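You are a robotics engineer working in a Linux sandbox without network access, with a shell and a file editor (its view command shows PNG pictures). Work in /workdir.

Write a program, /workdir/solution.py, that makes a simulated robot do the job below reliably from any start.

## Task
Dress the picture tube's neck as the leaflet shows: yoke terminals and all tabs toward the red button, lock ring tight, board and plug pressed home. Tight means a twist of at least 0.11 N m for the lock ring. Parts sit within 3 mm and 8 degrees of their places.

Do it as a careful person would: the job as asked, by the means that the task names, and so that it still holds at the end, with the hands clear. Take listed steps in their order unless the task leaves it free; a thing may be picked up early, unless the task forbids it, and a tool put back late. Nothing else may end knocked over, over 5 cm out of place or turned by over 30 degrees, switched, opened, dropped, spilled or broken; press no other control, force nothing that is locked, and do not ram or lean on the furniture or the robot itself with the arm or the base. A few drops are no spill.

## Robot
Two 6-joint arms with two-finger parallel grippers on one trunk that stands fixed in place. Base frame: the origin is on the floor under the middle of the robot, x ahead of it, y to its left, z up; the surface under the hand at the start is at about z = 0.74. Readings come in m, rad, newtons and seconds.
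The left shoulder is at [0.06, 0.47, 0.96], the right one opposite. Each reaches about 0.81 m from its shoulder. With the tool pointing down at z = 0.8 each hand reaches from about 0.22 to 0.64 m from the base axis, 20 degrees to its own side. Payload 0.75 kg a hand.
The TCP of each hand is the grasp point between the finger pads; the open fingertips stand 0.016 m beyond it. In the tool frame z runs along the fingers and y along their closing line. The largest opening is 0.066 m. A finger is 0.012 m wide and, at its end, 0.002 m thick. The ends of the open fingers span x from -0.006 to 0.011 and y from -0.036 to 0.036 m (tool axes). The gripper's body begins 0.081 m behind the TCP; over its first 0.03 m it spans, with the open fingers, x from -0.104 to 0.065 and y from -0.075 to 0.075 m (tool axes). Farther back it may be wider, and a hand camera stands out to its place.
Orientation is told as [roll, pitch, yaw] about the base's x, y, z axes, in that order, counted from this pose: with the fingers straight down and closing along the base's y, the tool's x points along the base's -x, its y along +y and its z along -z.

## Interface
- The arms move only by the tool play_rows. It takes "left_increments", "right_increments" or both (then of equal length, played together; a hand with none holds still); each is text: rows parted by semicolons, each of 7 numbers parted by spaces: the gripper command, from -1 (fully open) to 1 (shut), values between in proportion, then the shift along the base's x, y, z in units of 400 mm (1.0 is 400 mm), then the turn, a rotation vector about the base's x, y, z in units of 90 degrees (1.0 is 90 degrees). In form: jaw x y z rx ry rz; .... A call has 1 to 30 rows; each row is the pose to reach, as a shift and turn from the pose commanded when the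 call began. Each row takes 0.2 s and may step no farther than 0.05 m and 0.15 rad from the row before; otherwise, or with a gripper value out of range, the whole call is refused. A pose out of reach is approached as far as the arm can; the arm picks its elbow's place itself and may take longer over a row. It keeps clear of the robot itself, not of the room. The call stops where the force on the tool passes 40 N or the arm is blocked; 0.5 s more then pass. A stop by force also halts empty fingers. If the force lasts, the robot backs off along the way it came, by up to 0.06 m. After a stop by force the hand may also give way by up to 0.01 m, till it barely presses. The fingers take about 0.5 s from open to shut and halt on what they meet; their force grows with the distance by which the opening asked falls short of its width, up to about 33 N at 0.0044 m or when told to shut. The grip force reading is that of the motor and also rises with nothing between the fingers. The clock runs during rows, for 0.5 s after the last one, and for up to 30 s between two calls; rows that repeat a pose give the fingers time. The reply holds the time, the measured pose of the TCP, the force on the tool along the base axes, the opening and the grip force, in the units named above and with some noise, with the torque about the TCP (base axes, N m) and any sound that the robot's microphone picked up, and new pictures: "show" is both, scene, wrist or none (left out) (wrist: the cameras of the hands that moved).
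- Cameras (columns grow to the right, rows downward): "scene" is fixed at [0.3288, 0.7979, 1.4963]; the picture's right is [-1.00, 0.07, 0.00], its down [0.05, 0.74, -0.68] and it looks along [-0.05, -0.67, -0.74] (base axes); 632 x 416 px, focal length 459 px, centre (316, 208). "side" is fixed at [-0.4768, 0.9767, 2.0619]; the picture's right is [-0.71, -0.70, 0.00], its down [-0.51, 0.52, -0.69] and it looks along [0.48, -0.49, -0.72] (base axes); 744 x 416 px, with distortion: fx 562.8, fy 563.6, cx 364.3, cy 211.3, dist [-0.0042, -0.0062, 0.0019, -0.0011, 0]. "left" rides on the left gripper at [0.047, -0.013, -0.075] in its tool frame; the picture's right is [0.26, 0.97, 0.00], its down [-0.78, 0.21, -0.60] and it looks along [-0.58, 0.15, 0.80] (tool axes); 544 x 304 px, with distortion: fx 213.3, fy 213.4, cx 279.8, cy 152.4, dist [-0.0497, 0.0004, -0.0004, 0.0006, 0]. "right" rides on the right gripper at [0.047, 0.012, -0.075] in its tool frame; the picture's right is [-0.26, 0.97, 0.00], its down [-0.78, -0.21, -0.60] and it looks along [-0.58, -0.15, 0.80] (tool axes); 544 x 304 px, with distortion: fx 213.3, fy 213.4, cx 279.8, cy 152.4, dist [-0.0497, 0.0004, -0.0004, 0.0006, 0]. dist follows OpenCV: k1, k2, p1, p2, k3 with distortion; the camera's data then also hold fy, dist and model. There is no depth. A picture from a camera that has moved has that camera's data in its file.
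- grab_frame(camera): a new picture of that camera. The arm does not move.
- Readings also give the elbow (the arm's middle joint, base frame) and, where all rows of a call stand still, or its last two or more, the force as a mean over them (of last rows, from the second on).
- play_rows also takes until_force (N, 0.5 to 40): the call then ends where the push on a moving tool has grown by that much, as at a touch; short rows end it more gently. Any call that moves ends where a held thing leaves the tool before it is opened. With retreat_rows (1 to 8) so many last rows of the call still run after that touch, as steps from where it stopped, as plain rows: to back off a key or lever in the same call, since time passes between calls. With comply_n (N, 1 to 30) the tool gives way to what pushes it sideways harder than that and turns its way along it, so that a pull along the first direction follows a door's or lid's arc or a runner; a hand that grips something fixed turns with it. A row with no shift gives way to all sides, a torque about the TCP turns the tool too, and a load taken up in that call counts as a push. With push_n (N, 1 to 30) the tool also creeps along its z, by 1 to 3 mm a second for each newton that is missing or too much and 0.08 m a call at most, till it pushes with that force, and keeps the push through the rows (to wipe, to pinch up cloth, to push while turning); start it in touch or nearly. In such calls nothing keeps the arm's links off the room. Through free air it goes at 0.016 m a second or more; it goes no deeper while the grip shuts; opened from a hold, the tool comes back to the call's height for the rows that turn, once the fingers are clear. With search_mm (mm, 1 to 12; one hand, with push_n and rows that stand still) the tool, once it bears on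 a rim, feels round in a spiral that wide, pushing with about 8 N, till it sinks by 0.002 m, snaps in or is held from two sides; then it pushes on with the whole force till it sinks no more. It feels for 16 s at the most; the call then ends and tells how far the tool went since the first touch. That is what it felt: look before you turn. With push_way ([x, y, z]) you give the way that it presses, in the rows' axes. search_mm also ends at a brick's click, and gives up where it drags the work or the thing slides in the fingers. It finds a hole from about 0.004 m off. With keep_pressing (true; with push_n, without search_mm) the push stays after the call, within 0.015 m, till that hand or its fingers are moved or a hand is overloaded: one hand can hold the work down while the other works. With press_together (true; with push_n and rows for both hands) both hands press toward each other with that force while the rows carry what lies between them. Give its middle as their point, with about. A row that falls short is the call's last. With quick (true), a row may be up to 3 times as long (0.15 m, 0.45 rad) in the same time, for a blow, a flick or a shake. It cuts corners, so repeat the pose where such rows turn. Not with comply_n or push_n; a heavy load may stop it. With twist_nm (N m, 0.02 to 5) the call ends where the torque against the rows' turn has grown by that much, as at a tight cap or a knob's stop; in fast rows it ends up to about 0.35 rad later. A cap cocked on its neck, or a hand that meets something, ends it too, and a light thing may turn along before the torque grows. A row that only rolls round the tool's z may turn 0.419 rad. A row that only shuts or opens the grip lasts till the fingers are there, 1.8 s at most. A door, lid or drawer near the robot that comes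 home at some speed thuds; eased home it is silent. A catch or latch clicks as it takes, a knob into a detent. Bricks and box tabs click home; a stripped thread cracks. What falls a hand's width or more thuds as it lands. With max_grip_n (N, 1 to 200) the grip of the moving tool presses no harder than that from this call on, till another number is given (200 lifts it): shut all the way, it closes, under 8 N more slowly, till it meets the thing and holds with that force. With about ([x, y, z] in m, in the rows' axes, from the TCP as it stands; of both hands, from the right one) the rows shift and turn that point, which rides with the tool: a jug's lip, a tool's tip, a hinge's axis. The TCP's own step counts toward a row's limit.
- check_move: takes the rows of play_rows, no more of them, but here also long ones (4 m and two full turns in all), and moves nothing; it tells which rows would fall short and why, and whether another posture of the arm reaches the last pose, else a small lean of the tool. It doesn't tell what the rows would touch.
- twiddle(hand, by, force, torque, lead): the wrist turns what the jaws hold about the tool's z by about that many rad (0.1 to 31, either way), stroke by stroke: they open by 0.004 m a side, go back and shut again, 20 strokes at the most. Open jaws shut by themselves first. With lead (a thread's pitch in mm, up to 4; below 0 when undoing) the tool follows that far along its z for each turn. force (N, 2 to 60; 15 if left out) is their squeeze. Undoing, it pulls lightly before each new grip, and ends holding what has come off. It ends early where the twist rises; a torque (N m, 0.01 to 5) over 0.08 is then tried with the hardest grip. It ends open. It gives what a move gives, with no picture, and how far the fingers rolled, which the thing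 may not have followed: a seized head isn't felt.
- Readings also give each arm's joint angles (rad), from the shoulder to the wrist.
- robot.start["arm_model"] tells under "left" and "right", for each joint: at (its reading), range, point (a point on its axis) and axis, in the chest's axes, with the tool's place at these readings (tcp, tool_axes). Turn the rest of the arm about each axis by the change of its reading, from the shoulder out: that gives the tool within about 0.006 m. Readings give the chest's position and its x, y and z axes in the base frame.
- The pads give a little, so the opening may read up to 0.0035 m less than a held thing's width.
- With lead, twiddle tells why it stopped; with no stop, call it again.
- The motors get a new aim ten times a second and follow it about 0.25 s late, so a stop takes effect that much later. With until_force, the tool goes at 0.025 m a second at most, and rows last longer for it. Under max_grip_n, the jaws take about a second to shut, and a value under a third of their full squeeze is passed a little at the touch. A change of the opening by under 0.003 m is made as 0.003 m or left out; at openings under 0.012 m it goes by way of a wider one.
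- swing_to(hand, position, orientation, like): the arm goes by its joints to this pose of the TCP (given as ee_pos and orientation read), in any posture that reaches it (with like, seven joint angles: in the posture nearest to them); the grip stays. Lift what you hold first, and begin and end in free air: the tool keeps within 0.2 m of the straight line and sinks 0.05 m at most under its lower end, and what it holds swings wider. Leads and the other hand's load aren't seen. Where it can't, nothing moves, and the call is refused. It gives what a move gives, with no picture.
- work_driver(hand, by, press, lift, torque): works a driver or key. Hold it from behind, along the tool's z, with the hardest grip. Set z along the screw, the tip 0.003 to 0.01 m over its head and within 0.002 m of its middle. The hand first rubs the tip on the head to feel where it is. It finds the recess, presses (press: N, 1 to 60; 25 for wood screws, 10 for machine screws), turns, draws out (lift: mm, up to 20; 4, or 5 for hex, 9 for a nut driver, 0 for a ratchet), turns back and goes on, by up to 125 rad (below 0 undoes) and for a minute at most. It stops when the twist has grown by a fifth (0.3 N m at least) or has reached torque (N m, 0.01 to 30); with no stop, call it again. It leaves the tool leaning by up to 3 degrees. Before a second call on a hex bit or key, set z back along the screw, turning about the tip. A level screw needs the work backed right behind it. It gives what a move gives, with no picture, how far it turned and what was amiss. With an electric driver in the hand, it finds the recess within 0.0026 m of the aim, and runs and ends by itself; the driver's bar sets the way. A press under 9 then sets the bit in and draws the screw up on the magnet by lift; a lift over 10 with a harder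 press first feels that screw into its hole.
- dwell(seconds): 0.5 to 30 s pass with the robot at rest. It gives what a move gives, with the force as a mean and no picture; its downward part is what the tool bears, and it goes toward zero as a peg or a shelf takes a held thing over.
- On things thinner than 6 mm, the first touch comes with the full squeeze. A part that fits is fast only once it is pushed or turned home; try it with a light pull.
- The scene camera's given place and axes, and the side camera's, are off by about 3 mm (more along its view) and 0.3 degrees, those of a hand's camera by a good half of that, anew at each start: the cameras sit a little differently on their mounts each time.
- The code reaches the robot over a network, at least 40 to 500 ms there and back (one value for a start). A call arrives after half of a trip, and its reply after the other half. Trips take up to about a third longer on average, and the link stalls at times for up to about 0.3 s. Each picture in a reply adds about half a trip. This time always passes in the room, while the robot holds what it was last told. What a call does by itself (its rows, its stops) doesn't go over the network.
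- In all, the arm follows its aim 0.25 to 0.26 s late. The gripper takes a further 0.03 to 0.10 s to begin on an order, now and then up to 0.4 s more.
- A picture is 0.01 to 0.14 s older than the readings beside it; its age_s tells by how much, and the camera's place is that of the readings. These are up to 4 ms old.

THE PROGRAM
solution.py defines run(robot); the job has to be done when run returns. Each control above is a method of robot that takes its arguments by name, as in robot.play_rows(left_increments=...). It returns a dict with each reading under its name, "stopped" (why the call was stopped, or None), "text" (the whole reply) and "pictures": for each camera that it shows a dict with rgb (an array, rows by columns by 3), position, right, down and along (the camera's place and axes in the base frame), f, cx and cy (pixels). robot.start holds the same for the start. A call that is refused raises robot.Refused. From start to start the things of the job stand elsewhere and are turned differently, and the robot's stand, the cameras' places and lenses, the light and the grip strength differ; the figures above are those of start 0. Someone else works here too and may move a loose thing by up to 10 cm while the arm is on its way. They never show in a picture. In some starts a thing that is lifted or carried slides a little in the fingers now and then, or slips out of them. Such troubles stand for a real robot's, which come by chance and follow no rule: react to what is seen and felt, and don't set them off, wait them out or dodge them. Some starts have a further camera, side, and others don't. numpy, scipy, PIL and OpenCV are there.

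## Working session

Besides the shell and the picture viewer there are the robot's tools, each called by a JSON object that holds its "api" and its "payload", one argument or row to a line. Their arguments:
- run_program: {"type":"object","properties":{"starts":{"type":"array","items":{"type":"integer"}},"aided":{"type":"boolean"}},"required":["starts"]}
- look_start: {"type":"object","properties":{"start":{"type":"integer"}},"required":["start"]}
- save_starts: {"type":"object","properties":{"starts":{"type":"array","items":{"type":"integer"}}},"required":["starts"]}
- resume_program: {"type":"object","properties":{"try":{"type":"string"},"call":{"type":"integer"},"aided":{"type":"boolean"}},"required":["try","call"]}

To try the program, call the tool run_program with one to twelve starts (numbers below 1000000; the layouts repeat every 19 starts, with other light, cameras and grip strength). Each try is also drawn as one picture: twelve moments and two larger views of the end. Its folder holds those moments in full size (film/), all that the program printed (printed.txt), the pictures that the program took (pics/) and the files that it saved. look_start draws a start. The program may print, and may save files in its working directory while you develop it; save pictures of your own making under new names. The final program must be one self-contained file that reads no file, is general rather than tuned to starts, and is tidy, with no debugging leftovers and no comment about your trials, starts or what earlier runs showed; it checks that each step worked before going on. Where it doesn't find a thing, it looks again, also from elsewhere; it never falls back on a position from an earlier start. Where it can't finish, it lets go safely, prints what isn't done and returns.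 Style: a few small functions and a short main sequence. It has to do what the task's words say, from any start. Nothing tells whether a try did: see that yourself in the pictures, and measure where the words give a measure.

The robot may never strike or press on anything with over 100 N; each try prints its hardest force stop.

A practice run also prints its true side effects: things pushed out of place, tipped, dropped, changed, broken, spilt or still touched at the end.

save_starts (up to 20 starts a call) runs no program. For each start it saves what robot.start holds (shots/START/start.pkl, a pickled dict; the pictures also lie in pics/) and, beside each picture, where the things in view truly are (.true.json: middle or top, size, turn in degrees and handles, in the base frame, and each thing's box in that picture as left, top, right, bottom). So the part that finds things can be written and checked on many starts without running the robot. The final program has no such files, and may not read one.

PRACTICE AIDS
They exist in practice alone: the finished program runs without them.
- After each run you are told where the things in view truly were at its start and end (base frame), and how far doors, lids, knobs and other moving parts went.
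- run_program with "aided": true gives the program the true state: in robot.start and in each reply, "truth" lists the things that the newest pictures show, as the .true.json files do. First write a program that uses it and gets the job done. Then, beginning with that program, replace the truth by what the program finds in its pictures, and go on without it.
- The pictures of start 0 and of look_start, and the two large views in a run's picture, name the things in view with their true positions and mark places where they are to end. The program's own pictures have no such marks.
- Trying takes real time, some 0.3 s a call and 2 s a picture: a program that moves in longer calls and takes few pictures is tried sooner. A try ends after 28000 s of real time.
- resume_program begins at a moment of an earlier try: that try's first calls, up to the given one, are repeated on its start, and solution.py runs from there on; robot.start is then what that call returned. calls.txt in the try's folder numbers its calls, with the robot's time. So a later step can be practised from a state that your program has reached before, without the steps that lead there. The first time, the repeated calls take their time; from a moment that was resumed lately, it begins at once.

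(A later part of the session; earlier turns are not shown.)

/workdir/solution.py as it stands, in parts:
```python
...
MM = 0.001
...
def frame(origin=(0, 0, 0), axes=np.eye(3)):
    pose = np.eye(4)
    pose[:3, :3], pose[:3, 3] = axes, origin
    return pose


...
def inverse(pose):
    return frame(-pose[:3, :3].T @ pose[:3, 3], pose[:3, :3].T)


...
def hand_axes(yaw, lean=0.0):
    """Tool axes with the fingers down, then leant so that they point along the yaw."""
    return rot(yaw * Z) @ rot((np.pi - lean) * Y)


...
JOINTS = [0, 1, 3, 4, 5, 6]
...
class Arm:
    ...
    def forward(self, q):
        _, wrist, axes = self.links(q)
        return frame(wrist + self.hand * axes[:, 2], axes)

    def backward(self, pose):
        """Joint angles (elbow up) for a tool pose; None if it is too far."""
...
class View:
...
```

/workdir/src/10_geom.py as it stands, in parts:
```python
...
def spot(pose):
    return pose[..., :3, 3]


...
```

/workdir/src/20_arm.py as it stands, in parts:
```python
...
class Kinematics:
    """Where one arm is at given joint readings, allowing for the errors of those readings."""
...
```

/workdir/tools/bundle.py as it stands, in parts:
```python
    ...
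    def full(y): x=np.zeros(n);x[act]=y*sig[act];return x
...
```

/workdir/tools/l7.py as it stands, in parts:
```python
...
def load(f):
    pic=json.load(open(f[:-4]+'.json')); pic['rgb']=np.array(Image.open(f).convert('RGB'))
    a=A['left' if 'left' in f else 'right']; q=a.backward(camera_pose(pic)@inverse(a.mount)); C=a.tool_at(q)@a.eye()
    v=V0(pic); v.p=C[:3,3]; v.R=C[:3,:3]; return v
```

```bash
cd /workdir; cat old/20_arm.py; cat tools/lib.py; cat tools/t1.py
```

```text
# ---------------------------------------------------------------- the arms

JOINTS = [0, 1, 3, 4, 5, 6]
OPEN = 0.066
FINGERTIP = 0.016
DEAD_BAND = np.array([8.0, 20.0, 15.0, 5.0, 7.0, 11.0]) * MM
# Spread of the reading errors: joint zeros, sag of three joints, base shift, camera mount.
ERROR_SPREAD = np.array([12, 15, 15, 40, 50, 40, 8, 6, 3, 12, 12, 12, 1.5, 1.5, 1.5, 3, 3, 3]) * MM


class Arm:
    """One arm: its kinematics, the errors of its readings, and moves that allow for joint friction."""

    def __init__(self, robot, name):
        self.robot, self.name = robot, name
        model = robot.start["arm_model"][name]
        points = np.array(model["point"])[JOINTS]
        self.side = np.sign(model["axis"][0][2])
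        self.shoulder = points[1] + robot.start["chest position"]
        self.upper = np.linalg.norm(points[2] - points[1])
        self.fore = np.linalg.norm(points[4] - points[2])
        self.hand = np.linalg.norm(model["tcp"] - points[4])
        self.crank = np.pi / 2 - np.arctan2(points[2, 2] - points[1, 2], self.outward(model, points)) - model["at"][1]
        self.limits = np.array(model["range"])[JOINTS].T
        self.errors = np.zeros(len(ERROR_SPREAD))
        self.jaw = -1.0
        self.read(robot.start)
        self.mount = inverse(self.forward(np.array(model["at"])[JOINTS])) @ camera_pose(robot.start["pictures"][name])
        self.band = DEAD_BAND.copy()
        self.forget_aim()

    def outward(self, model, points):
        bearing = self.side * model["at"][0]
        return (points[2] - points[1]) @ [np.cos(bearing), np.sin(bearing), 0]

    def links(self, q):
        """Elbow, wrist and tool axes at joint angles q."""
        swivel = rot(self.side * q[0] * Z)
        elbow = self.shoulder + self.upper * (swivel @ rot((q[1] + self.crank) * Y))[:, 2]
        forearm = swivel @ rot((q[1] + q[2]) * Y)
        axes = forearm @ rot(self.side * q[3] * Z) @ rot(q[4] * Y) @ rot(self.side * q[5] * Z)
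        return elbow, elbow + self.fore * forearm[:, 2], axes

    def forward(self, q):
        _, wrist, axes = self.links(q)
        return frame(wrist + self.hand * axes[:, 2], axes)

    def backward(self, pose):
        """Joint angles (elbow up) for a tool pose; None if it is too far."""
        w = pose[:3, 3] - self.hand * pose[:3, 2] - self.shoulder
        c = (w @ w - self.upper ** 2 - self.fore ** 2) / (2 * self.upper * self.fore)
        if abs(c) > 1:
            return None
        bend, bearing = np.arccos(c), np.arctan2(w[1], w[0])
        rise = np.arctan2(np.hypot(w[0], w[1]), w[2]) - np.arctan2(self.fore * np.sin(bend), self.upper + self.fore * c)
        m = (rot(bearing * Z) @ rot((rise + bend) * Y)).T @ pose[:3, :3]
        return np.array([self.side * bearing, rise - self.crank, bend + self.crank,
                         self.side * np.arctan2(m[1, 2], m[0, 2]), np.arccos(np.clip(m[2, 2], -1, 1)),
                         self.side * np.arctan2(m[2, 1], -m[2, 0])])

    def offsets(self, q, errors):
        sag = errors[6:9] * [np.sin(q[1] + self.crank), np.sin(q[1] + q[2]), np.sin(q[1] + q[2] + q[4])]
        return errors[:6] + [0, sag[0], sag[1], 0, sag[2], 0]

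    def tool_at(self, q, errors=None):
        """Where the tool truly is when the joints read q."""
        errors = self.errors if errors is None else errors
        return shifted(self.forward(q + self.offsets(q, errors)), errors[9:12])

    def eye(self, errors=None):
        """The camera's pose in the tool frame."""
        errors = self.errors if errors is None else errors
        return frame(errors[12:15], rot(errors[15:18])) @ self.mount

    def joints_for(self, pose, margin=0.06):
        """The readings at which the tool is truly at the pose; None if it cannot get there."""
        q = self.backward(shifted(pose, -self.errors[9:12]))
        if q is None:
            return None
        q = q - self.offsets(q - self.errors[:6], self.errors)
        fits = (q > self.limits[0] + margin).all() and (q < self.limits[1] - margin).all()
        return q if fits and q[2] > self.crank + 3 * margin and q[4] > 2 * margin else None

    @property
    def pose(self):
        return self.tool_at(self.q)

    def read(self, reply):
        self.reply = reply
        self.q = np.array(reply[self.name + "_joint angles"])[JOINTS]
        self.width = reply[self.name + "_gripper_width"]
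        self.force = np.array(reply[self.name + "_force"])

    def forget_aim(self):
        """After a stop or a built-in skill the commanded pose is only known roughly."""
        self.aim = self.q.copy()
        self.lag_up, self.lag_down = self.band / 2, -self.band / 2

    def play(self, aims, **options):
        start = self.forward(self.aim)
        rows = []
        for aim in aims:
            pose = self.forward(aim)
            rows.append([self.jaw, *(pose[:3, 3] - start[:3, 3]) / 0.4,
                         *rotvec(pose[:3, :3] @ start[:3, :3].T) / (np.pi / 2)])
        text = ";".join(" ".join(f"{value:.6f}" for value in row) for row in rows)
        self.read(self.robot.play_rows(**{self.name + "_increments": text}, **options))
        self.aim = aims[-1]
        if self.reply["stopped"] or "push_n" in options:
            self.forget_aim()
        return not self.reply["stopped"]

    def follow(self, path, rest=1, **options):
        """Go through these joint readings, aiming past each by the friction's dead band."""
        start, last, lag = self.q, self.q, self.aim - self.q
        was, way, aims = lag, np.zeros(6), []
        for q in path:
            step = np.sign(q - last) * (abs(q - last) > 0.7 * MM)
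            way, last = np.where(step, step, way), np.where(step, q, last)
            lag = np.where(step > 0, self.lag_up, np.where(step < 0, self.lag_down, lag))
            aims.append(last + lag)
        aims += aims[-1:] * rest
        for first in range(0, len(aims), 30):
            if not self.play(aims[first:first + 30], **options):
                return False
        self.learn_band(self.q - start, way, was)
        return True

    def learn_band(self, moved, way, was):
        lag = self.aim - self.q
        up, down = (way > 0) & (moved > MM), (way < 0) & (moved < -MM)
        turned = (abs(moved) < 0.04) & (up & (was <= self.lag_down + MM) | down & (was >= self.lag_up - MM))
        self.band = np.where(turned, np.clip((self.band + abs(lag - was)) / 2, DEAD_BAND / 2, DEAD_BAND * 2), self.band)
        up |= (lag > self.lag_up) & ~down | (way > 0) & (abs(moved) > 0.04)
        down |= (lag < self.lag_down) & ~up | (way < 0) & (abs(moved) > 0.04)
        self.lag_up = np.where(up, lag, np.where(down, lag + self.band, self.lag_up))
        self.lag_down = self.lag_up - self.band

    def line(self, goal, step):
        """Joint readings along the straight way to a pose."""
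        here = self.pose
        distance, angle = gap(here, goal)
        count = int(max(distance / step, angle / 0.1)) + 1
        path = [self.joints_for(between(here, goal, (i + 1) / count), 0.02) for i in range(count)]
        if any(q is None for q in path):
            raise Trouble(f"the {self.name} arm cannot reach that far")
        return path

    def go(self, goal, step=0.02, **options):
        return self.follow(self.line(goal, step), **options)

    def settle(self, goal, within=0.8 * MM, tries=6):
        """Go to a pose and correct until the readings agree with it."""
        for _ in range(tries):
            distance, angle = gap(self.pose, goal)
            if distance < within and angle < within * 12:
                return True
            if not self.go(goal):
                return False
        return gap(self.pose, goal)[0] < 3 * within

    def swing(self, goal):
        """Go by the joints to these readings."""
        count = 1
        while True:
            path = np.linspace(self.q, goal, count + 1)
            steps = np.array([gap(self.forward(a), self.forward(b)) for a, b in zip(path, path[1:])])
            if (steps < [0.028, 0.11]).all():
                return self.follow(path[1:], rest=0)
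            count = max(count + 1, int(count * (steps / [0.028, 0.11]).max()))

    def grip(self, opening, newtons=200, rows=1):
        self.jaw = float(np.clip(1 - 2 * opening / OPEN, -1, 1))
        return self.play([self.aim] * rows, max_grip_n=newtons)

    def look(self):
        picture = self.robot.grab_frame(camera=self.name)["pictures"][self.name]
        q = self.backward(camera_pose(picture) @ inverse(self.mount))
        return View(picture, self, self.q if q is None else q)


def camera_pose(picture):
    axes = np.column_stack([picture["right"], picture["down"], picture["along"]])
    return frame(picture["position"], Rotation.from_matrix(axes).as_matrix())


import sys,pickle,json,glob,time,os
os.environ['OMP_NUM_THREADS']=os.environ['OPENBLAS_NUM_THREADS']='1'
for _f in sorted(glob.glob('/workdir/src/*.py')): exec(compile(open(_f).read(),_f,'exec'))
from PIL import Image
cv2.setNumThreads(1)
np.set_printoptions(precision=2,suppress=True,linewidth=220)
def truth(s):
    d={}
    for f in glob.glob(f'/workdir/shots/{s%19}/pics/*.true.json'):
        for t in json.load(open(f))['things']: d[t['name'],tuple(t['centre'])]=t
    return list(d.values())
RINGS={(-.09,.16):'cushion',(-.09,.24):'red ring',(-.09,.315):'blue ring',(-.005,.315):'spacer',(-.09,-.16):'spacer',(-.09,-.235):'blue ring',(-.09,-.31):'yellow ring',(-.005,-.235):'yellow ring',(-.005,-.31):'red ring'}
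def true_poses(s):
    T=truth(s); g=lambda n:[t for t in T if t['name']==n][0]
    tb=np.array(g('picture tube')['centre']); out=[('tube',upright([*tb[:2],MAT],np.pi))]
    for k,n in RINGS.items(): out.append((n,upright([*(tb[:2]+k),.756],0 if k in((-.09,.24),(-.09,-.31)) else np.pi)))
    for n,m in(('lock ring','lock ring'),('board','neck board'),('yoke','deflection yoke')):
        t=g(m); P=upright([*t['centre'][:2],MAT],(t['yaw']-90)*DEG)
        out.append((n,P@frame([-.0025,0,0]) if n=='yoke' else P))
    return out
def overlay(view,items,size=300,zoom=None):
    """items: (shape, pose in camera, others); crop round the first"""
    c=view.project(apply(items[0][1],items[0][0].points)); lo,hi=c.min(0),c.max(0); mid=(lo+hi)/2; half=zoom or max((hi-lo).max()*.62,14); k=size/2/half
    M=np.array([[-k,0,size/2+k*mid[0]],[0,-k,size/2+k*mid[1]]])
    im=(255*np.clip(view.image[...,:3]/235,0,1)**.75)*(0.55+.45*view.image[...,3:])+(1-view.image[...,3:])*[0,0,40]
    im=cv2.warpAffine(im.astype(np.uint8),M,(size,size),flags=cv2.INTER_CUBIC)
    for shape,pose,others in items:
        pts,slack,px,n,a,b=expected_edges(view,shape,pose,others)
        if len(pts)==0: continue
        sh,ok=find_edges(view,px,n,a,b,2)
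        for p,q,o in zip(px,px+n*sh[:,None],ok):
            cv2.circle(im,tuple((M@[*p,1]*4).astype(int)),4,(0,255,255) if o else (255,0,255),-1,cv2.LINE_AA,2)
            if o: cv2.line(im,tuple((M@[*p,1]*4).astype(int)),tuple((M@[*q,1]*4).astype(int)),(255,255,0),1,cv2.LINE_AA,2)
    return im
def label(im,text):
    for i,t in enumerate(text.split('\n')): cv2.putText(im,t,(2,12+13*i),0,.42,(0,255,0),1,cv2.LINE_AA)
    return im
def sheet(ims,cols=5,name='/workdir/v/a.png'):
    ims=list(ims)+[ims[0]*0]*(-len(ims)%cols)
    Image.fromarray(np.vstack([np.hstack(ims[i:i+cols]) for i in range(0,len(ims),cols)])).save(name)
from lib import *
s=int(sys.argv[1]); st,L=pickle.load(open(f'runs/006_start{s}/L.pkl','rb'))
arms={h:Kinematics(st,h) for h in('left','right')}; V=[]
for h,a in arms.items():
    D=[x for x in L if x[0]==h and x[3]]
    for x in D:
        a.q=np.array(x[2][h+'_joint angles'])[JOINTS]; v=View(x[3],a); eye=inverse(a.forward(a.q))@v.given
        v.hide(Shape(*(finger(OPEN,sd,1.5) for sd in(-1,1))),inverse(eye)); V.append(v)
TP=true_poses(s); marks=[Mark(P,P,FLAT.copy()) for n,P in TP]; marks[0].spread[:2]=.1*MM; marks[0].spread[5]=.001
t0=time.time(); log=[]
for k,v in enumerate(V):
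    first=k%30<2
    C=inverse(v.pose)
    for (n,P),m in zip(TP,marks):
        sh=SHAPES[n]; g=C@m.pose
        if length(spot(g))>.36 or not v.sample(v.project(apply(g,sh.level*Z[None]))[None])[1].all(): continue
        if first and n in('tube','yoke'): continue
        sc,g=match(v,sh,[g],C@frame(spot(m.pose)+sh.level*Z),.04 if first else .008)
        if sc<.25: log.append((n,k,sc,None,g,[])); continue
        oth=[(SHAPES[n2],C@m2.pose) for (n2,_),m2 in zip(TP,marks) if m2 is not m and n2 in('tube','yoke')]
        f=fit(v,sh,g,np.array([5*MM,5*MM,(20 if first else 2)*MM,*[(6 if first else 2)*DEG]*2,.1]),np.eye(4),oth)
        log.append((n,k,sc,f,g,oth))
        if f and f.share>.5: m.sightings.append(f)
    adjust(list(arms.values()),marks,6 if first else 2)
print('time',time.time()-t0)
for a in arms.values(): print(a.errors*1e3)
for (n,P),m in zip(TP,marks):
    l=[x for x in log if x[0]==n]; chi=[]
    for a in arms.values():
        pr=[(m,x) for x in m.sightings if x.view.arm is a]
        if pr: chi+=list(np.square(sighting_misfits(a,pr)[0]).sum(1))
    print(f'{n:12s}',len(l),len(m.sightings),offset(P,m.pose)*[1e3,1e3,1e3,57,57,57],'score',np.percentile([x[2] for x in l],[10,50,90]),'share',np.percentile([x[3].share if x[3] else 0 for x in l],[10,50,90]),'chi2',np.percentile(chi,[50,90,100]) if chi else '')
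ims=[]
for n in sys.argv[2:]:
    l=[x for x in log if x[0]==n]
    for x in l[::max(1,len(l)//5)][:5]: ims.append(label(overlay(V[x[1]],[(SHAPES[n],x[3].pose if x[3] else x[4],x[5])]),f'{x[1]} {x[2]:.2f} {x[3].share if x[3] else 0:.2f}'))
if ims: sheet(ims)
pickle.dump({h:a.errors for h,a in arms.items()},open(f'v/err{s}.pkl','wb'))
```

```bash
cd /workdir; cat solution.py | tail -60; ls dev runs tools v; cat tools/t2.py | head -60; python3 -c "
import pickle
s=pickle.load(open('shots/8/start.pkl','rb'))
print(s.keys())
print(s['arm_model'])
print({k:{a:b for a,b in v.items() if a!='rgb'} for k,v in s['pictures'].items()})
print(s['text'])
"
```

```text
        for _ in range(tries):
            distance, angle = gap(self.pose, goal)
            if distance < within and angle < within * 12:
                return True
            if not self.go(goal):
                return False
        return gap(self.pose, goal)[0] < 3 * within

    def swing(self, goal):
        """Go by the joints to these readings."""
        count = 1
        while True:
            path = np.linspace(self.q, goal, count + 1)
            steps = np.array([gap(self.forward(a), self.forward(b)) for a, b in zip(path, path[1:])])
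            if (steps < [0.028, 0.11]).all():
                return self.follow(path[1:], rest=0)
            count = max(count + 1, int(count * (steps / [0.028, 0.11]).max()))

    def grip(self, opening, newtons=200, rows=1):
        self.jaw = float(np.clip(1 - 2 * opening / OPEN, -1, 1))
        return self.play([self.aim] * rows, max_grip_n=newtons)

    def look(self):
        picture = self.robot.grab_frame(camera=self.name)["pictures"][self.name]
        q = self.backward(camera_pose(picture) @ inverse(self.mount))
        return View(picture, self, self.q if q is None else q)


def camera_pose(picture):
    axes = np.column_stack([picture["right"], picture["down"], picture["along"]])
    return frame(picture["position"], Rotation.from_matrix(axes).as_matrix())


import pickle
class View:
    def __init__(s,pic,arm,q): s.pic=pic;s.q=q;s.arm=arm.name
def run(robot):
    np.set_printoptions(precision=3,suppress=True,linewidth=200)
    A={h:Arm(robot,h) for h in('left','right')}; out=[]
    cal=pickle.load(open('/workdir/v/cal8.pkl','rb'))
    for h,a in A.items(): a.errors=cal[h]
    L,R=A['left'],A['right']
    def shot(tag):
        v=L.look(); w=R.look(); out.append((tag,v.pic,L.tool_at(v.q)@L.eye(),R.tool_at(w.q),w.pic,R.eye(),R.width,L.tool_at(v.q))); pickle.dump(out,open('M.pkl','wb'))
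    def aimed(pt,yaw,lean,off):
        Rr=hand_axes(yaw,lean); return frame(np.array(pt)-Rr@np.array(off),Rr)
    R.go(frame((.33,-.2,1.02),hand_axes(0,0)))
    L.go(frame((.33,.2,1.05),hand_axes(-.5,.3)))
    L.go(frame((.33,.08,1.09),hand_axes(-1.57,.95)))
    R.go(frame((.33,-.12,1.0),hand_axes(0,0)))
    shot('side')
    for yaw in(.78,1.57,3.14):
        R.go(frame((.33,-.12,1.0),hand_axes(yaw,0))); shot('yaw')
    L.go(frame((.33,.0,1.03),hand_axes(-1.57,.95))); R.grip(.03,rows=4); shot('near')
    for yaw in(1.57,0):
        R.go(frame((.33,-.12,1.0),hand_axes(yaw,0))); shot('near')
    for o in(.066,.05,.045,.02,.01,0): R.grip(o,rows=4); shot('open'); print(o,R.width)
    import time
    r=robot.swing_to(hand='right',position=[.33,-.3,.95],orientation=[0,0,0]); print(r['text'])
    r=robot.swing_to(hand='right',position=[.33,-.35,.95],orientation=[0,-.8,0]); print(r['text'])
dev:
base0.py
e1.py
e2.py
e3.py
e4.py
k2.py
kin.py
m1.py
m2.py
m3.py
vis0.py

runs:
002_start3
003_start3
004_start15
005_start8
006_start1
006_start8
007_start8
008_start8
009_start8

tools:
bundle.py
col.py
crop.py
dim.py
fr.py
fr2.py
g1.py
g2.py
l7.py
lib.py
m2a.py
mont.py
pose.py
t1.py
t2.py
tube.py
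vt.py

v:
V.pkl
a.png
cal8.pkl
cush0.png
err1.pkl
err8.pkl
left.png
left0.png
left1.png
left10.png
left11.png
left12.png
left13.png
left14.png
left15.png
left16.png
left17.png
left18.png
left19.png
left2.png
left20.png
left21.png
left22.png
left23.png
left24.png
left25.png
left26.png
left27.png
left28.png
left29.png
left3.png
left4.png
left5.png
left6.png
left7.png
left8.png
left9.png
lock0.png
o1.txt
o2.txt
right.png
right0.png
right1.png
right10.png
right11.png
right12.png
right13.png
right14.png
right15.png
right16.png
right17.png
right18.png
right19.png
right2.png
right20.png
right21.png
right22.png
right23.png
right24.png
right25.png
right26.png
right27.png
right28.png
right29.png
right3.png
right4.png
right5.png
right6.png
right7.png
right8.png
right9.png
ring0.png
ring1.png
true1.pkl
true8.pkl
from lib import *
from scipy.spatial import cKDTree
def views(s):
    st,L=pickle.load(open(f'runs/006_start{s}/L.pkl','rb'))
    arms={h:Kinematics(st,h) for h in('left','right')}; V=[]; err=pickle.load(open(f'v/err{s}.pkl','rb'))
    for h,a in arms.items():
        a.errors=err[h]
        for x in [x for x in L if x[0]==h and x[3]]:
            a.q=np.array(x[2][h+'_joint angles'])[JOINTS]; v=View(x[3],a); eye=inverse(a.forward(a.q))@v.given
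            v.hide(Shape(*(finger(OPEN,sd,1.5) for sd in(-1,1))),inverse(eye)); V.append(v)
        if s==8:
            for f in sorted(glob.glob(f'runs/007_start8/pics/*_{h}.png'))[1:]:
                pic=json.load(open(f[:-4]+'.json')); pic['rgb']=np.array(Image.open(f).convert('RGB'))
                a.q=a.backward(View(pic).given@inverse(eye),0); v=View(pic,a); v.hide(Shape(*(finger(OPEN,sd,1.5) for sd in(-1,1))),inverse(eye)); V.append(v)
    return list(arms.values()),V
def bundle(s,arms,V,tight=True):
    TP=true_poses(s); marks=[Mark(P,P,FLAT.copy()) for n,P in TP]; marks[0].spread[5]=.001
    for m in marks[:10 if tight else 1]: m.spread[:2]=.2*MM
    for it in range(2):
        for m in marks: m.sightings=[]
        for v in V:
            C=inverse(v.pose)
            for (n,P),m in zip(TP,marks):
                sh=SHAPES[n]; g=C@m.pose
                if length(spot(g))>.33 or g[2,3]<.03: continue
                oth=[(SHAPES[n2],C@m2.pose) for (n2,_),m2 in zip(TP,marks) if m2 is not m and n2 in('tube','yoke')]
                f=fit(v,sh,g,np.array([2*MM,2*MM,2*MM,*[2*DEG]*2,.05]),np.eye(4),oth)
                if f and f.share>.5: f.oth=oth; m.sightings.append(f)
        adjust(arms,marks,3)
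    return TP,marks
mg=lambda c:(lambda p:Shape(Pipe(c,p[0],p[1],(0,4),p[2]),Block(c,(21,p[3]),(-p[4],p[4]),(0,4),p[2])),[22.6,15.3,1.5,32.7,5])
B={'yoke':(lambda p:Shape(Pipe("white",p[0],11.6,(p[2],86),p[3]),Pipe("white",p[1],11.6,(p[5],p[2]),p[4]),Block("white",(21,p[6]),(-p[7],p[7]),(p[8],p[9]),.5),*SHAPES['yoke'].solids[3:],level=45),[14.8,23,34,3,1,30,33,10.4,7,26.5]),
 'board':(lambda p:Shape(Block("green",*plus_minus(p[0],p[0]),(p[1]-1.6,p[1]),p[5]),Block("dark",*plus_minus(p[2],p[3]),(p[1],25),p[4]),Block("any",*plus_minus(8,10),(0,13)),level=15),[23,15,6,10,1,.5]),
 'tube':(lambda p:Shape(Block("wood",*plus_minus(p[0],p[1]),(0,8),p[2]),*SHAPES['tube'].solids[1:5],Pipe("glass",p[3],0,(p[4]-1,p[4]),0),Pipe("glass",15,0,(68,78)),Pipe("glass",p[5],0,(68,p[8]),p[10]),Block("dark",*plus_minus(p[6],p[7]),(p[8],p[11]),p[9]),level=10),[76,92,2,30,68,11.25,5,7,174,2,5,186]),
 'red ring':mg('red'),'yellow ring':mg('yellow'),'blue ring':mg('blue'),
 'spacer':(lambda p:Shape(Pipe('grey',p[0],p[1],(0,3),p[2])),[20.6,15.4,1.2]),'lock ring':(lambda p:Shape(Pipe('white',p[0],p[1],(0,12),p[2])),[20.8,15.2,1.5]),'cushion':(lambda p:Shape(Pipe('black',p[0],p[1],(0,6),p[2])),[27.5,19,2])}
if __name__=='__main__':
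  D=[]
  for s in(8,1):
    arms,V=views(s); TP,marks=bundle(s,arms,V,len(sys.argv)<2)
    for a in arms: print(a.errors*1e3)
    for (n,P),m in zip(TP,marks):
        chi=np.concatenate([np.square(sighting_misfits(a,pr)[0]).sum(1) for a in arms for pr in[[(m,x) for x in m.sightings if x.view.arm is a]] if pr])
        print(f'{n:12s}',len(m.sightings),offset(P,m.pose)*[1e3,1e3,1e3,57,57,57],np.percentile(chi,[50,90,100]))
        D+=[(n,x.view,inverse(x.view.pose)@m.pose,x.oth) for x in m.sightings]
    if len(sys.argv)<2: pickle.dump({a.name:a.errors for a in arms},open(f'v/true{s}.pkl','wb'))
  for n,(build,p) in B.items() if len(sys.argv)<2 else ():
    p=np.array(p,float); p0=p.copy()
    for it in range(3):
        sh=build(p); shs=[build(p+np.eye(len(p))[i]*1e-4) for i in range(len(p))]; J=[];r=[]
        for _,v,P,oth in [d for d in D if d[0]==n]:
            pts,slack,px,nn,a,b=expected_edges(v,sh,P,oth)
            if len(pts)<10: continue
            t,ok=find_edges(v,px,nn,a,b,3)
            As=[expected_edges(v,S,P,oth)[0] for S in shs]
            if any(len(x)!=len(pts) for x in As): continue
            j=np.array([((v.project(apply(P,x))-px)*nn).sum(1)/1e-4 for x in As]).T
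            if abs(j).max()>10: continue
            k=((v.project(apply(P,pts+slack))-px)*nn).sum(1); out=1.0*np.isin(a,sh.colours)-np.isin(b,sh.colours)
            J.append(np.c_[j,out,k][ok]); r.append(t[ok])
dict_keys(['stopped', 'text', 'clock', 'left_ee_pos', 'left_orientation', 'left_force', 'left_ft_torque', 'left_gripper_width', 'left_gripper_force', 'left_joint angles', 'left_elbow', 'right_ee_pos', 'right_orientation', 'right_force', 'right_ft_torque', 'right_gripper_width', 'right_gripper_force', 'right_joint angles', 'right_elbow', 'chest position', 'chest axes', 'pictures', 'arm_model'])
{'left': {'at': [0.75259, 0.31049, 0.00017, 1.41459, -0.00017, 1.4378, 0.74892], 'range': [[-3.05433, 3.05433], [-1.81514, 1.22173], [0.0, 0.0], [0.03491, 3.10669], [-3.05433, 3.05433], [-1.8326, 2.19911], [-3.05433, 3.05433]], 'point': [[0.06, 0.47, -0.0481], [0.06, 0.47, 0.0], [0.06, 0.47, 0.0], [0.1683, 0.3686, 0.2675], [0.3125, 0.2335, 0.2368], [0.3847, 0.166, 0.2214], [0.383, 0.1675, 0.1167]], 'axis': [[0.0, 0.0, -1.0], [0.6835, 0.7299, 0.0], [0.0, 0.0, 0.0], [0.6835, 0.7299, 0.0], [-0.7212, 0.6754, 0.1536], [0.6836, 0.7299, 0.0002], [0.0154, -0.0147, 0.9998]], 'slides': [False, False, False, False, False, False, False], 'tcp': [0.3817, 0.1689, 0.0217], 'tool_axes': [[-0.9999, 0.0029, 0.0146], [0.0031, 0.9999, 0.0147], [-0.0146, 0.0147, -0.9998]]}, 'right': {'at': [0.91892, 0.3468, 0.0, 1.29154, 0.0014, 1.52507, 0.91298], 'range': [[-3.05433, 3.05433], [-1.81514, 1.22173], [0.0, 0.0], [0.03491, 3.10669], [-3.05433, 3.05433], [-1.8326, 2.19911], [-3.05433, 3.05433]], 'point': [[0.06, -0.47, -0.048], [0.06, -0.47, 0.0], [0.06, -0.47, 0.0], [0.1558, -0.3444, 0.2619], [0.2769, -0.1858, 0.2484], [0.3374, -0.1064, 0.2417], [0.3359, -0.1082, 0.1369]], 'axis': [[0.0, 0.0, 1.0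], [-0.795, 0.6066, 0.0], [0.0, 0.0, 0.0], [-0.795, 0.6066, 0.0], [0.6052, 0.7932, -0.0675], [-0.7949, 0.6067, 0.0013], [-0.0143, -0.0166, -0.9998]], 'slides': [False, False, False, False, False, False, False], 'tcp': [0.3346, -0.1098, 0.042], 'tool_axes': [[-0.9999, -0.0051, 0.0136], [-0.0053, 0.9999, -0.0165], [-0.0135, -0.0166, -0.9998]]}}
{'scene': {'position': array([-0.2354,  0.4714,  1.4611]), 'right': array([-0.6595, -0.7517,  0.    ]), 'down': array([-0.4856,  0.426 , -0.7633]), 'along': array([ 0.5738, -0.5034, -0.646 ]), 'f': 546.8, 'cx': 316.0, 'cy': 208.0, 'age_s': 0.075}, 'right': {'position': array([ 0.2887, -0.0967,  1.078 ]), 'right': array([ 0.2509,  0.9678, -0.0204]), 'down': array([ 0.7841, -0.1908,  0.5905]), 'along': array([ 0.5676, -0.1642, -0.8068]), 'f': 213.3, 'cx': 279.8, 'cy': 152.4, 'fy': 213.4, 'dist': array([-0.0497,  0.0004, -0.0004,  0.0006,  0.    ]), 'model': 'radial', 'age_s': 0.068}, 'left': {'position': array([0.3365, 0.1551, 1.0578]), 'right': array([-0.2531,  0.9673,  0.0165]), 'down': array([0.7843, 0.1951, 0.5888]), 'along': array([ 0.5664,  0.162 , -0.8081]), 'f': 213.3, 'cx': 279.8, 'cy': 152.4, 'fy': 213.4, 'dist': array([-0.0497,  0.0004, -0.0004,  0.0006,  0.    ]), 'model': 'radial', 'age_s': 0.081}, 'side': {'position': array([0.6907, 0.4434, 1.5477]), 'right': array([-0.651,  0.759,  0.   ]), 'down': array([ 0.5819,  0.4991, -0.6421]), 'along': array([-0.4874, -0.4181, -0.7666]), 'f': 522.0, 'cx': 364.3, 'cy': 211.3, 'fy': 522.7, 'dist': array([-0.0042, -0.0062,  0.0019, -0.0011,  0.    ]), 'model': 'radial', 'age_s': 0.076}}
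clock: 0.0
left_ee_pos: [0.3817, 0.1689, 0.9817]
left_orientation: [0.014, 0.014, -0.004]
left_force: [0.5, 0.7, -0.3]
left_ft_torque: [-0.03, -0.02, 0.01]
left_gripper_width: 0.0661
left_gripper_force: 0.0
left_joint angles: [0.752, 0.311, 0.0, 1.414, 0.0, 1.438, 0.749]
left_elbow: [0.1679, 0.3689, 1.227]
right_ee_pos: [0.3346, -0.1097, 1.0021]
right_orientation: [-0.016, 0.014, 0.005]
right_force: [1.1, 0.1, 0.6]
right_ft_torque: [-0.04, 0.01, -0.05]
right_gripper_width: 0.0661
right_gripper_force: 0.0
right_joint angles: [0.92, 0.347, 0.0, 1.292, 0.002, 1.525, 0.913]
right_elbow: [0.1561, -0.3443, 1.2219]
chest position: [-0.0001, -0.0, 0.9601]
chest axes: [[1.0, -0.0002, 0.0], [0.0002, 1.0, 0.0], [0.0, 0.0, 1.0]]
```

View /workdir/start0/pics/000_scene.png

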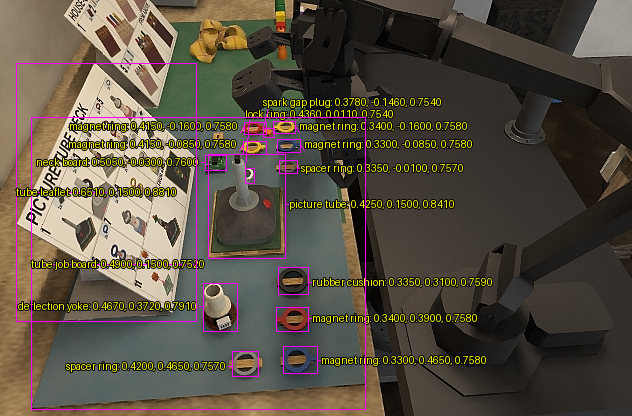

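```bash
cd /workdir; cat tools/fr2.py; cat dev/m2.py | head -40; cat runs/009_start8/calls.txt | head -8
```

```text
import sys,pickle,glob
sys.path.insert(0,'/workdir/dev');sys.path.insert(0,'/workdir/tools')
from pose import *
from fr import grav
MP={'left':np.array([.0467,-.0124,-.0755]),'right':np.array([.0467,.0124,-.0755])}
MR={'left':mat(np.radians([-31.15,-23.97,72.45])),'right':mat(np.radians([-25.7,-33.37,100.8]))}
np.set_printoptions(precision=1,suppress=True,linewidth=200)
for f in ['runs/006_start8/L.pkl','runs/006_start1/L.pkl']:
  st,L=pickle.load(open(f,'rb'))
  for h in('left','right'):
    K=Kin(h); D=[x for x in L if x[0]==h]
    qc=np.array([x[1] for x in D]);q=np.array([x[2][h+'_joint angles'] for x in D])[:,J]
    tau=np.array([K.jac(a).T@np.r_[x[2][h+'_force'],x[2][h+'_ft_torque']] for a,x in zip(q,D)])
    dq=np.diff(q,axis=0); sg=np.sign(dq)*(abs(dq)>0.003)
    G=np.array([grav(K,a) for a in q])[1:]
    Ji=[np.linalg.inv(K.jac(a)) for a in qc]; Rs=[K.fk(a)[1] for a in qc]
    def lag(x): return (np.array([a+j@np.r_[x[:3],R@x[3:6]] for a,j,R in zip(qc,Ji,Rs)])-q)[1:]
    def res(x): return np.r_[((lag(x)-sg*(x[6:12]+x[24:30]*abs(G))-x[12:18]-G*x[18:24])*abs(sg)).ravel()*1e3,x[12:18]*300,x[18:]*30]
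    r=least_squares(res,np.zeros(30),loss='soft_l1')
    e=res(r.x)[:-18].reshape(-1,6)
    print(f,h,'init',r.x[:6]*1e3,'half',r.x[6:12]*1e3,'bias',r.x[12:18]*1e3,'\n   sag',r.x[18:24]*1e3,'gf',r.x[24:]*1e3,'res',e.std(0),'mad',np.median(abs(e),0), 'G',G.mean(0),G.std(0))
    lg=lag(r.x)*1e3
    for j in range(6):
        A_=np.c_[tau[1:,j],np.ones(len(G)),G[:,j]]; c=np.linalg.lstsq(A_,lg[:,j],rcond=None)[0]; print('     j',j,'lag vs tau,1,G',c,'res %.2f'%(lg[:,j]-A_@c).std())
    if h=='left' and '8' in f:
        for j in (1,2):
            o=np.argsort(G[:,j]); print(j); print(np.c_[G[o,j],dq[o,j]*1e3,lg[o,j],tau[1:][o,j]][::2].T)
import pickle
def run(robot):
    np.set_printoptions(precision=2,suppress=True,linewidth=200)
    a=Arm(robot,'right'); out=[]
    q=a.joints_for(frame((.35,-.2,.9),hand_axes(0,.1))); a.swing(q)
    print(robot.start.keys())
    def rec(tag,pic=True):
        r0=a.reply
        r=robot.grab_frame(camera='right'); p=r['pictures']['right']
        out.append((tag,a.aim.copy(),{k:v for k,v in r0.items() if k!='pictures'},{k:v for k,v in r.items() if k!='pictures'},{k:v for k,v in p.items() if k!='rgb'}))
    for i in range(4):
        rec('still'); a.read(robot.dwell(seconds=1))
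    print(out[0])
    g=a.forward(a.aim)
    for ax,n,s in((X,10,.001),(X,14,-.001),(Z,10,.0015),(Z,14,-.0015)):
        for i in range(n):
            g=shifted(g,ax*s); a.play([a.backward(g)]); rec('step')
    pickle.dump((robot.start,out),open('M.pkl','wb'))
1 1.9 s play_rows
2 4.2 s play_rows
3 7.6 s play_rows
4 9.4 s play_rows
5 9.5 s grab_frame
6 9.7 s grab_frame
7 12.2 s play_rows
8 12.3 s grab_frame
```

```bash
cd /workdir; grep -n "def grav" -A14 tools/fr.py; python3 tools/fr2.py 2>&1 | grep -A1 "^runs"
cat > tools/build.sh <<'EOF'
#!/bin/bash
# build.sh [extra files]: solution.py = src/*.py + extras
cd /workdir; cat src/*.py "$@" > solution.py; python3 -m py_compile solution.py && wc -l solution.py
EOF
chmod +x tools/build.sh
cat > dev/d1.py <<'EOF'

import pickle,time
def run(robot):
    np.set_printoptions(precision=2,suppress=True,linewidth=200)
    a=Kinematics(robot.start,'right'); rng=np.random.default_rng(0); out=[]
    m=robot.start['arm_model']['right']; mount=inverse(a.forward(np.array(m['at'])[JOINTS]))@View(robot.start['pictures']['right']).given
    def swing(q):
        P=a.forward(q); o=Rotation.from_matrix(P[:3,:3]@hand_axes(0).T).as_euler('xyz')
        r=robot.swing_to(hand='right',position=list(spot(P)),orientation=list(o),like=list(np.insert(q,2,0))); a.aim=q; return r
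    def play(aims,**k):
        s=a.forward(a.aim); P=a.forward(np.array(aims))
        rows=np.column_stack([np.full(len(P),-1),(spot(P)-spot(s))/.4,Rotation.from_matrix(P[:,:3,:3]@s[:3,:3].T).as_rotvec()/(np.pi/2)])
        r=robot.play_rows(right_increments=';'.join(' '.join(f'{v:.6f}' for v in row) for row in rows),**k); a.aim=aims[-1]; return r
    half=np.array([4,11,7,2.3,3,6.5])*MM
    S={'ff':None,'d1':[2,-1.5,1,-.5,0],'d2':[1.6,1.6,-1.2,-1.2,.8,.8,-.4,-.4,0],'d3':[1.6,-1.5,1.4,-1.3,1.2,-1.1,1,-.9,.8,-.7,.6,-.5,0],'d4':[1.3,1.3,-1.1,-1.1,.9,.9,-.7,-.7,0]}
    for pose in (frame((.35,-.1,.93),hand_axes(.3,.3)),):
        q0=a.backward(pose,0); r=swing(q0); print(r['text']); q=np.array(r['right_joint angles'])[JOINTS]
        bias=np.array([0,-18,-11,0,0,0])*MM
        for name,seq in S.items():
            t0=time.time(); D=[]
            for i in range(12):
                t=q0+rng.normal(size=6)*(3*MM if i%4 else 15*MM)
                if seq is None: aims=[t+bias+np.sign(t-q)*half]*3+[t+bias]
                else: aims=[t+bias+k*half for k in seq]
                r=play(aims,show='wrist'); qj=np.array(r['right_joint angles'])[JOINTS]
                q=a.backward(View(r['pictures']['right']).given@inverse(mount),0)
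                qe=a.backward(frame(r['right_ee_pos'],Rotation.from_euler('xyz',r['right_orientation']).as_matrix()@hand_axes(0)),0)
                D.append((t-q,t-qj,t-qe)); out.append((name,t,q,qj,qe))
            D=np.array(D)*1e3; print(name,time.time()-t0,'mean',D[:,0].mean(0),'std',D[:,0].std(0),'j-pic',(D[:,1]-D[:,0]).std(0),'e-j',(D[:,2]-D[:,1]).std(0))
    pickle.dump(out,open('D.pkl','wb'))
EOF
tools/build.sh dev/d1.py
```

```text
6:def grav(K,q):
7-    p,R,P,A=K.fk(q,True); w=P[3]
8-    ms=[(0.8,(P[1]+P[2])/2,2),(1.0,(P[2]+w)/2,3),(0.9,w+R[:,2]*0.09,6)]
9-    t=np.zeros(6)
10-    for m,c,n in ms:
11-        for j in range(n): t[j]+=np.cross(c-P[j],[0,0,-9.81*m])@A[j]
12-    return t
13-if __name__=='__main__':
14- for f in sys.argv[1:]:
15-  st,L=pickle.load(open(f,'rb'))
16-  for h in('left','right'):
17-    K=Kin(h); D=[x for x in L if x[0]==h]
18-    qc=np.array([x[1] for x in D]);q=np.array([x[2][h+'_joint angles'] for x in D])[:,J]
19-    tau=np.array([K.jac(a).T@np.r_[x[2][h+'_force'],x[2][h+'_ft_torque']] for a,x in zip(q,D)])
20-    dq=np.diff(q,axis=0); sg=np.sign(dq)*(abs(dq)>0.003)
runs/006_start8/L.pkl left init [ -0.4  -1.1   8.9  15.6 -17.    2.3] half [3.9 1.4 1.7 2.3 2.9 7.2] bias [ 2.5 -4.9  7.7  0.6 -1.1 -0. ] 
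   sag [ -0.   -2.1  -3.5 -15.1 -10.4  -0. ] gf [ 0.   1.5  1.7  8.  -5.3  0. ] res [1.9 2.2 2.7 2.4 2.8 3.1] mad [1.5 0.8 1.7 1.9 1.8 2.1] G [ 0.   6.4  3.8  0.   0.  -0. ] [0.  1.6 0.3 0.1 0.1 0. ]
--
runs/006_start8/L.pkl right init [  0.8   1.    9.3 -18.8 -13.1   0.9] half [3.1 1.8 4.1 2.2 1.5 6.4] bias [-1.4  0.1 -3.3  1.9  1.6 -0. ] 
   sag [-0.  -2.3 -1.9 -9.6  3.4 -0. ] gf [-0.   1.3  1.   5.9 15.4  0. ] res [1.8 4.1 2.7 2.5 2.9 3.4] mad [1.4 1.3 1.2 1.6 1.7 2.2] G [ 0.   6.3  3.8  0.   0.  -0. ] [0.  1.5 0.3 0.1 0.1 0. ]
--
runs/006_start1/L.pkl left init [  0.6  -1.5   6.3   8.1 -18.5   4.3] half [5.8 2.9 3.4 2.  2.1 6.6] bias [ 3.6  3.9  4.9 -0.5 -2.2 -0. ] 
   sag [  0.   -2.7  -3.6 -14.9  -4.8   0. ] gf [ 0.   1.2  1.2  8.  14.5  0. ] res [2.4 4.  3.6 2.5 2.9 3.9] mad [1.6 1.7 1.7 1.5 1.9 2.3] G [ 0.   5.9  3.7  0.   0.  -0. ] [0.  1.3 0.3 0.1 0.1 0. ]
--
runs/006_start1/L.pkl right init [ -1.8  -0.   11.8 -24.2 -11.5  -4.1] half [ 3.1 10.9 35.   4.4  3.4  7. ] bias [ 3.1 -3.6 -0.4  0.1  0.5 -0. ] 
   sag [ -0.   -2.7  -1.  -13.2  -5.8  -0. ] gf [  0.    0.1  -7.1 -14.2 -13.6   0. ] res [2.3 4.3 6.8 2.4 5.1 2.7] mad [1.6 0.7 2.4 1.6 2.6 1.8] G [0.  8.3 4.  0.  0.  0. ] [0.  1.3 0.2 0.1 0.1 0. ]
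637 solution.py
```

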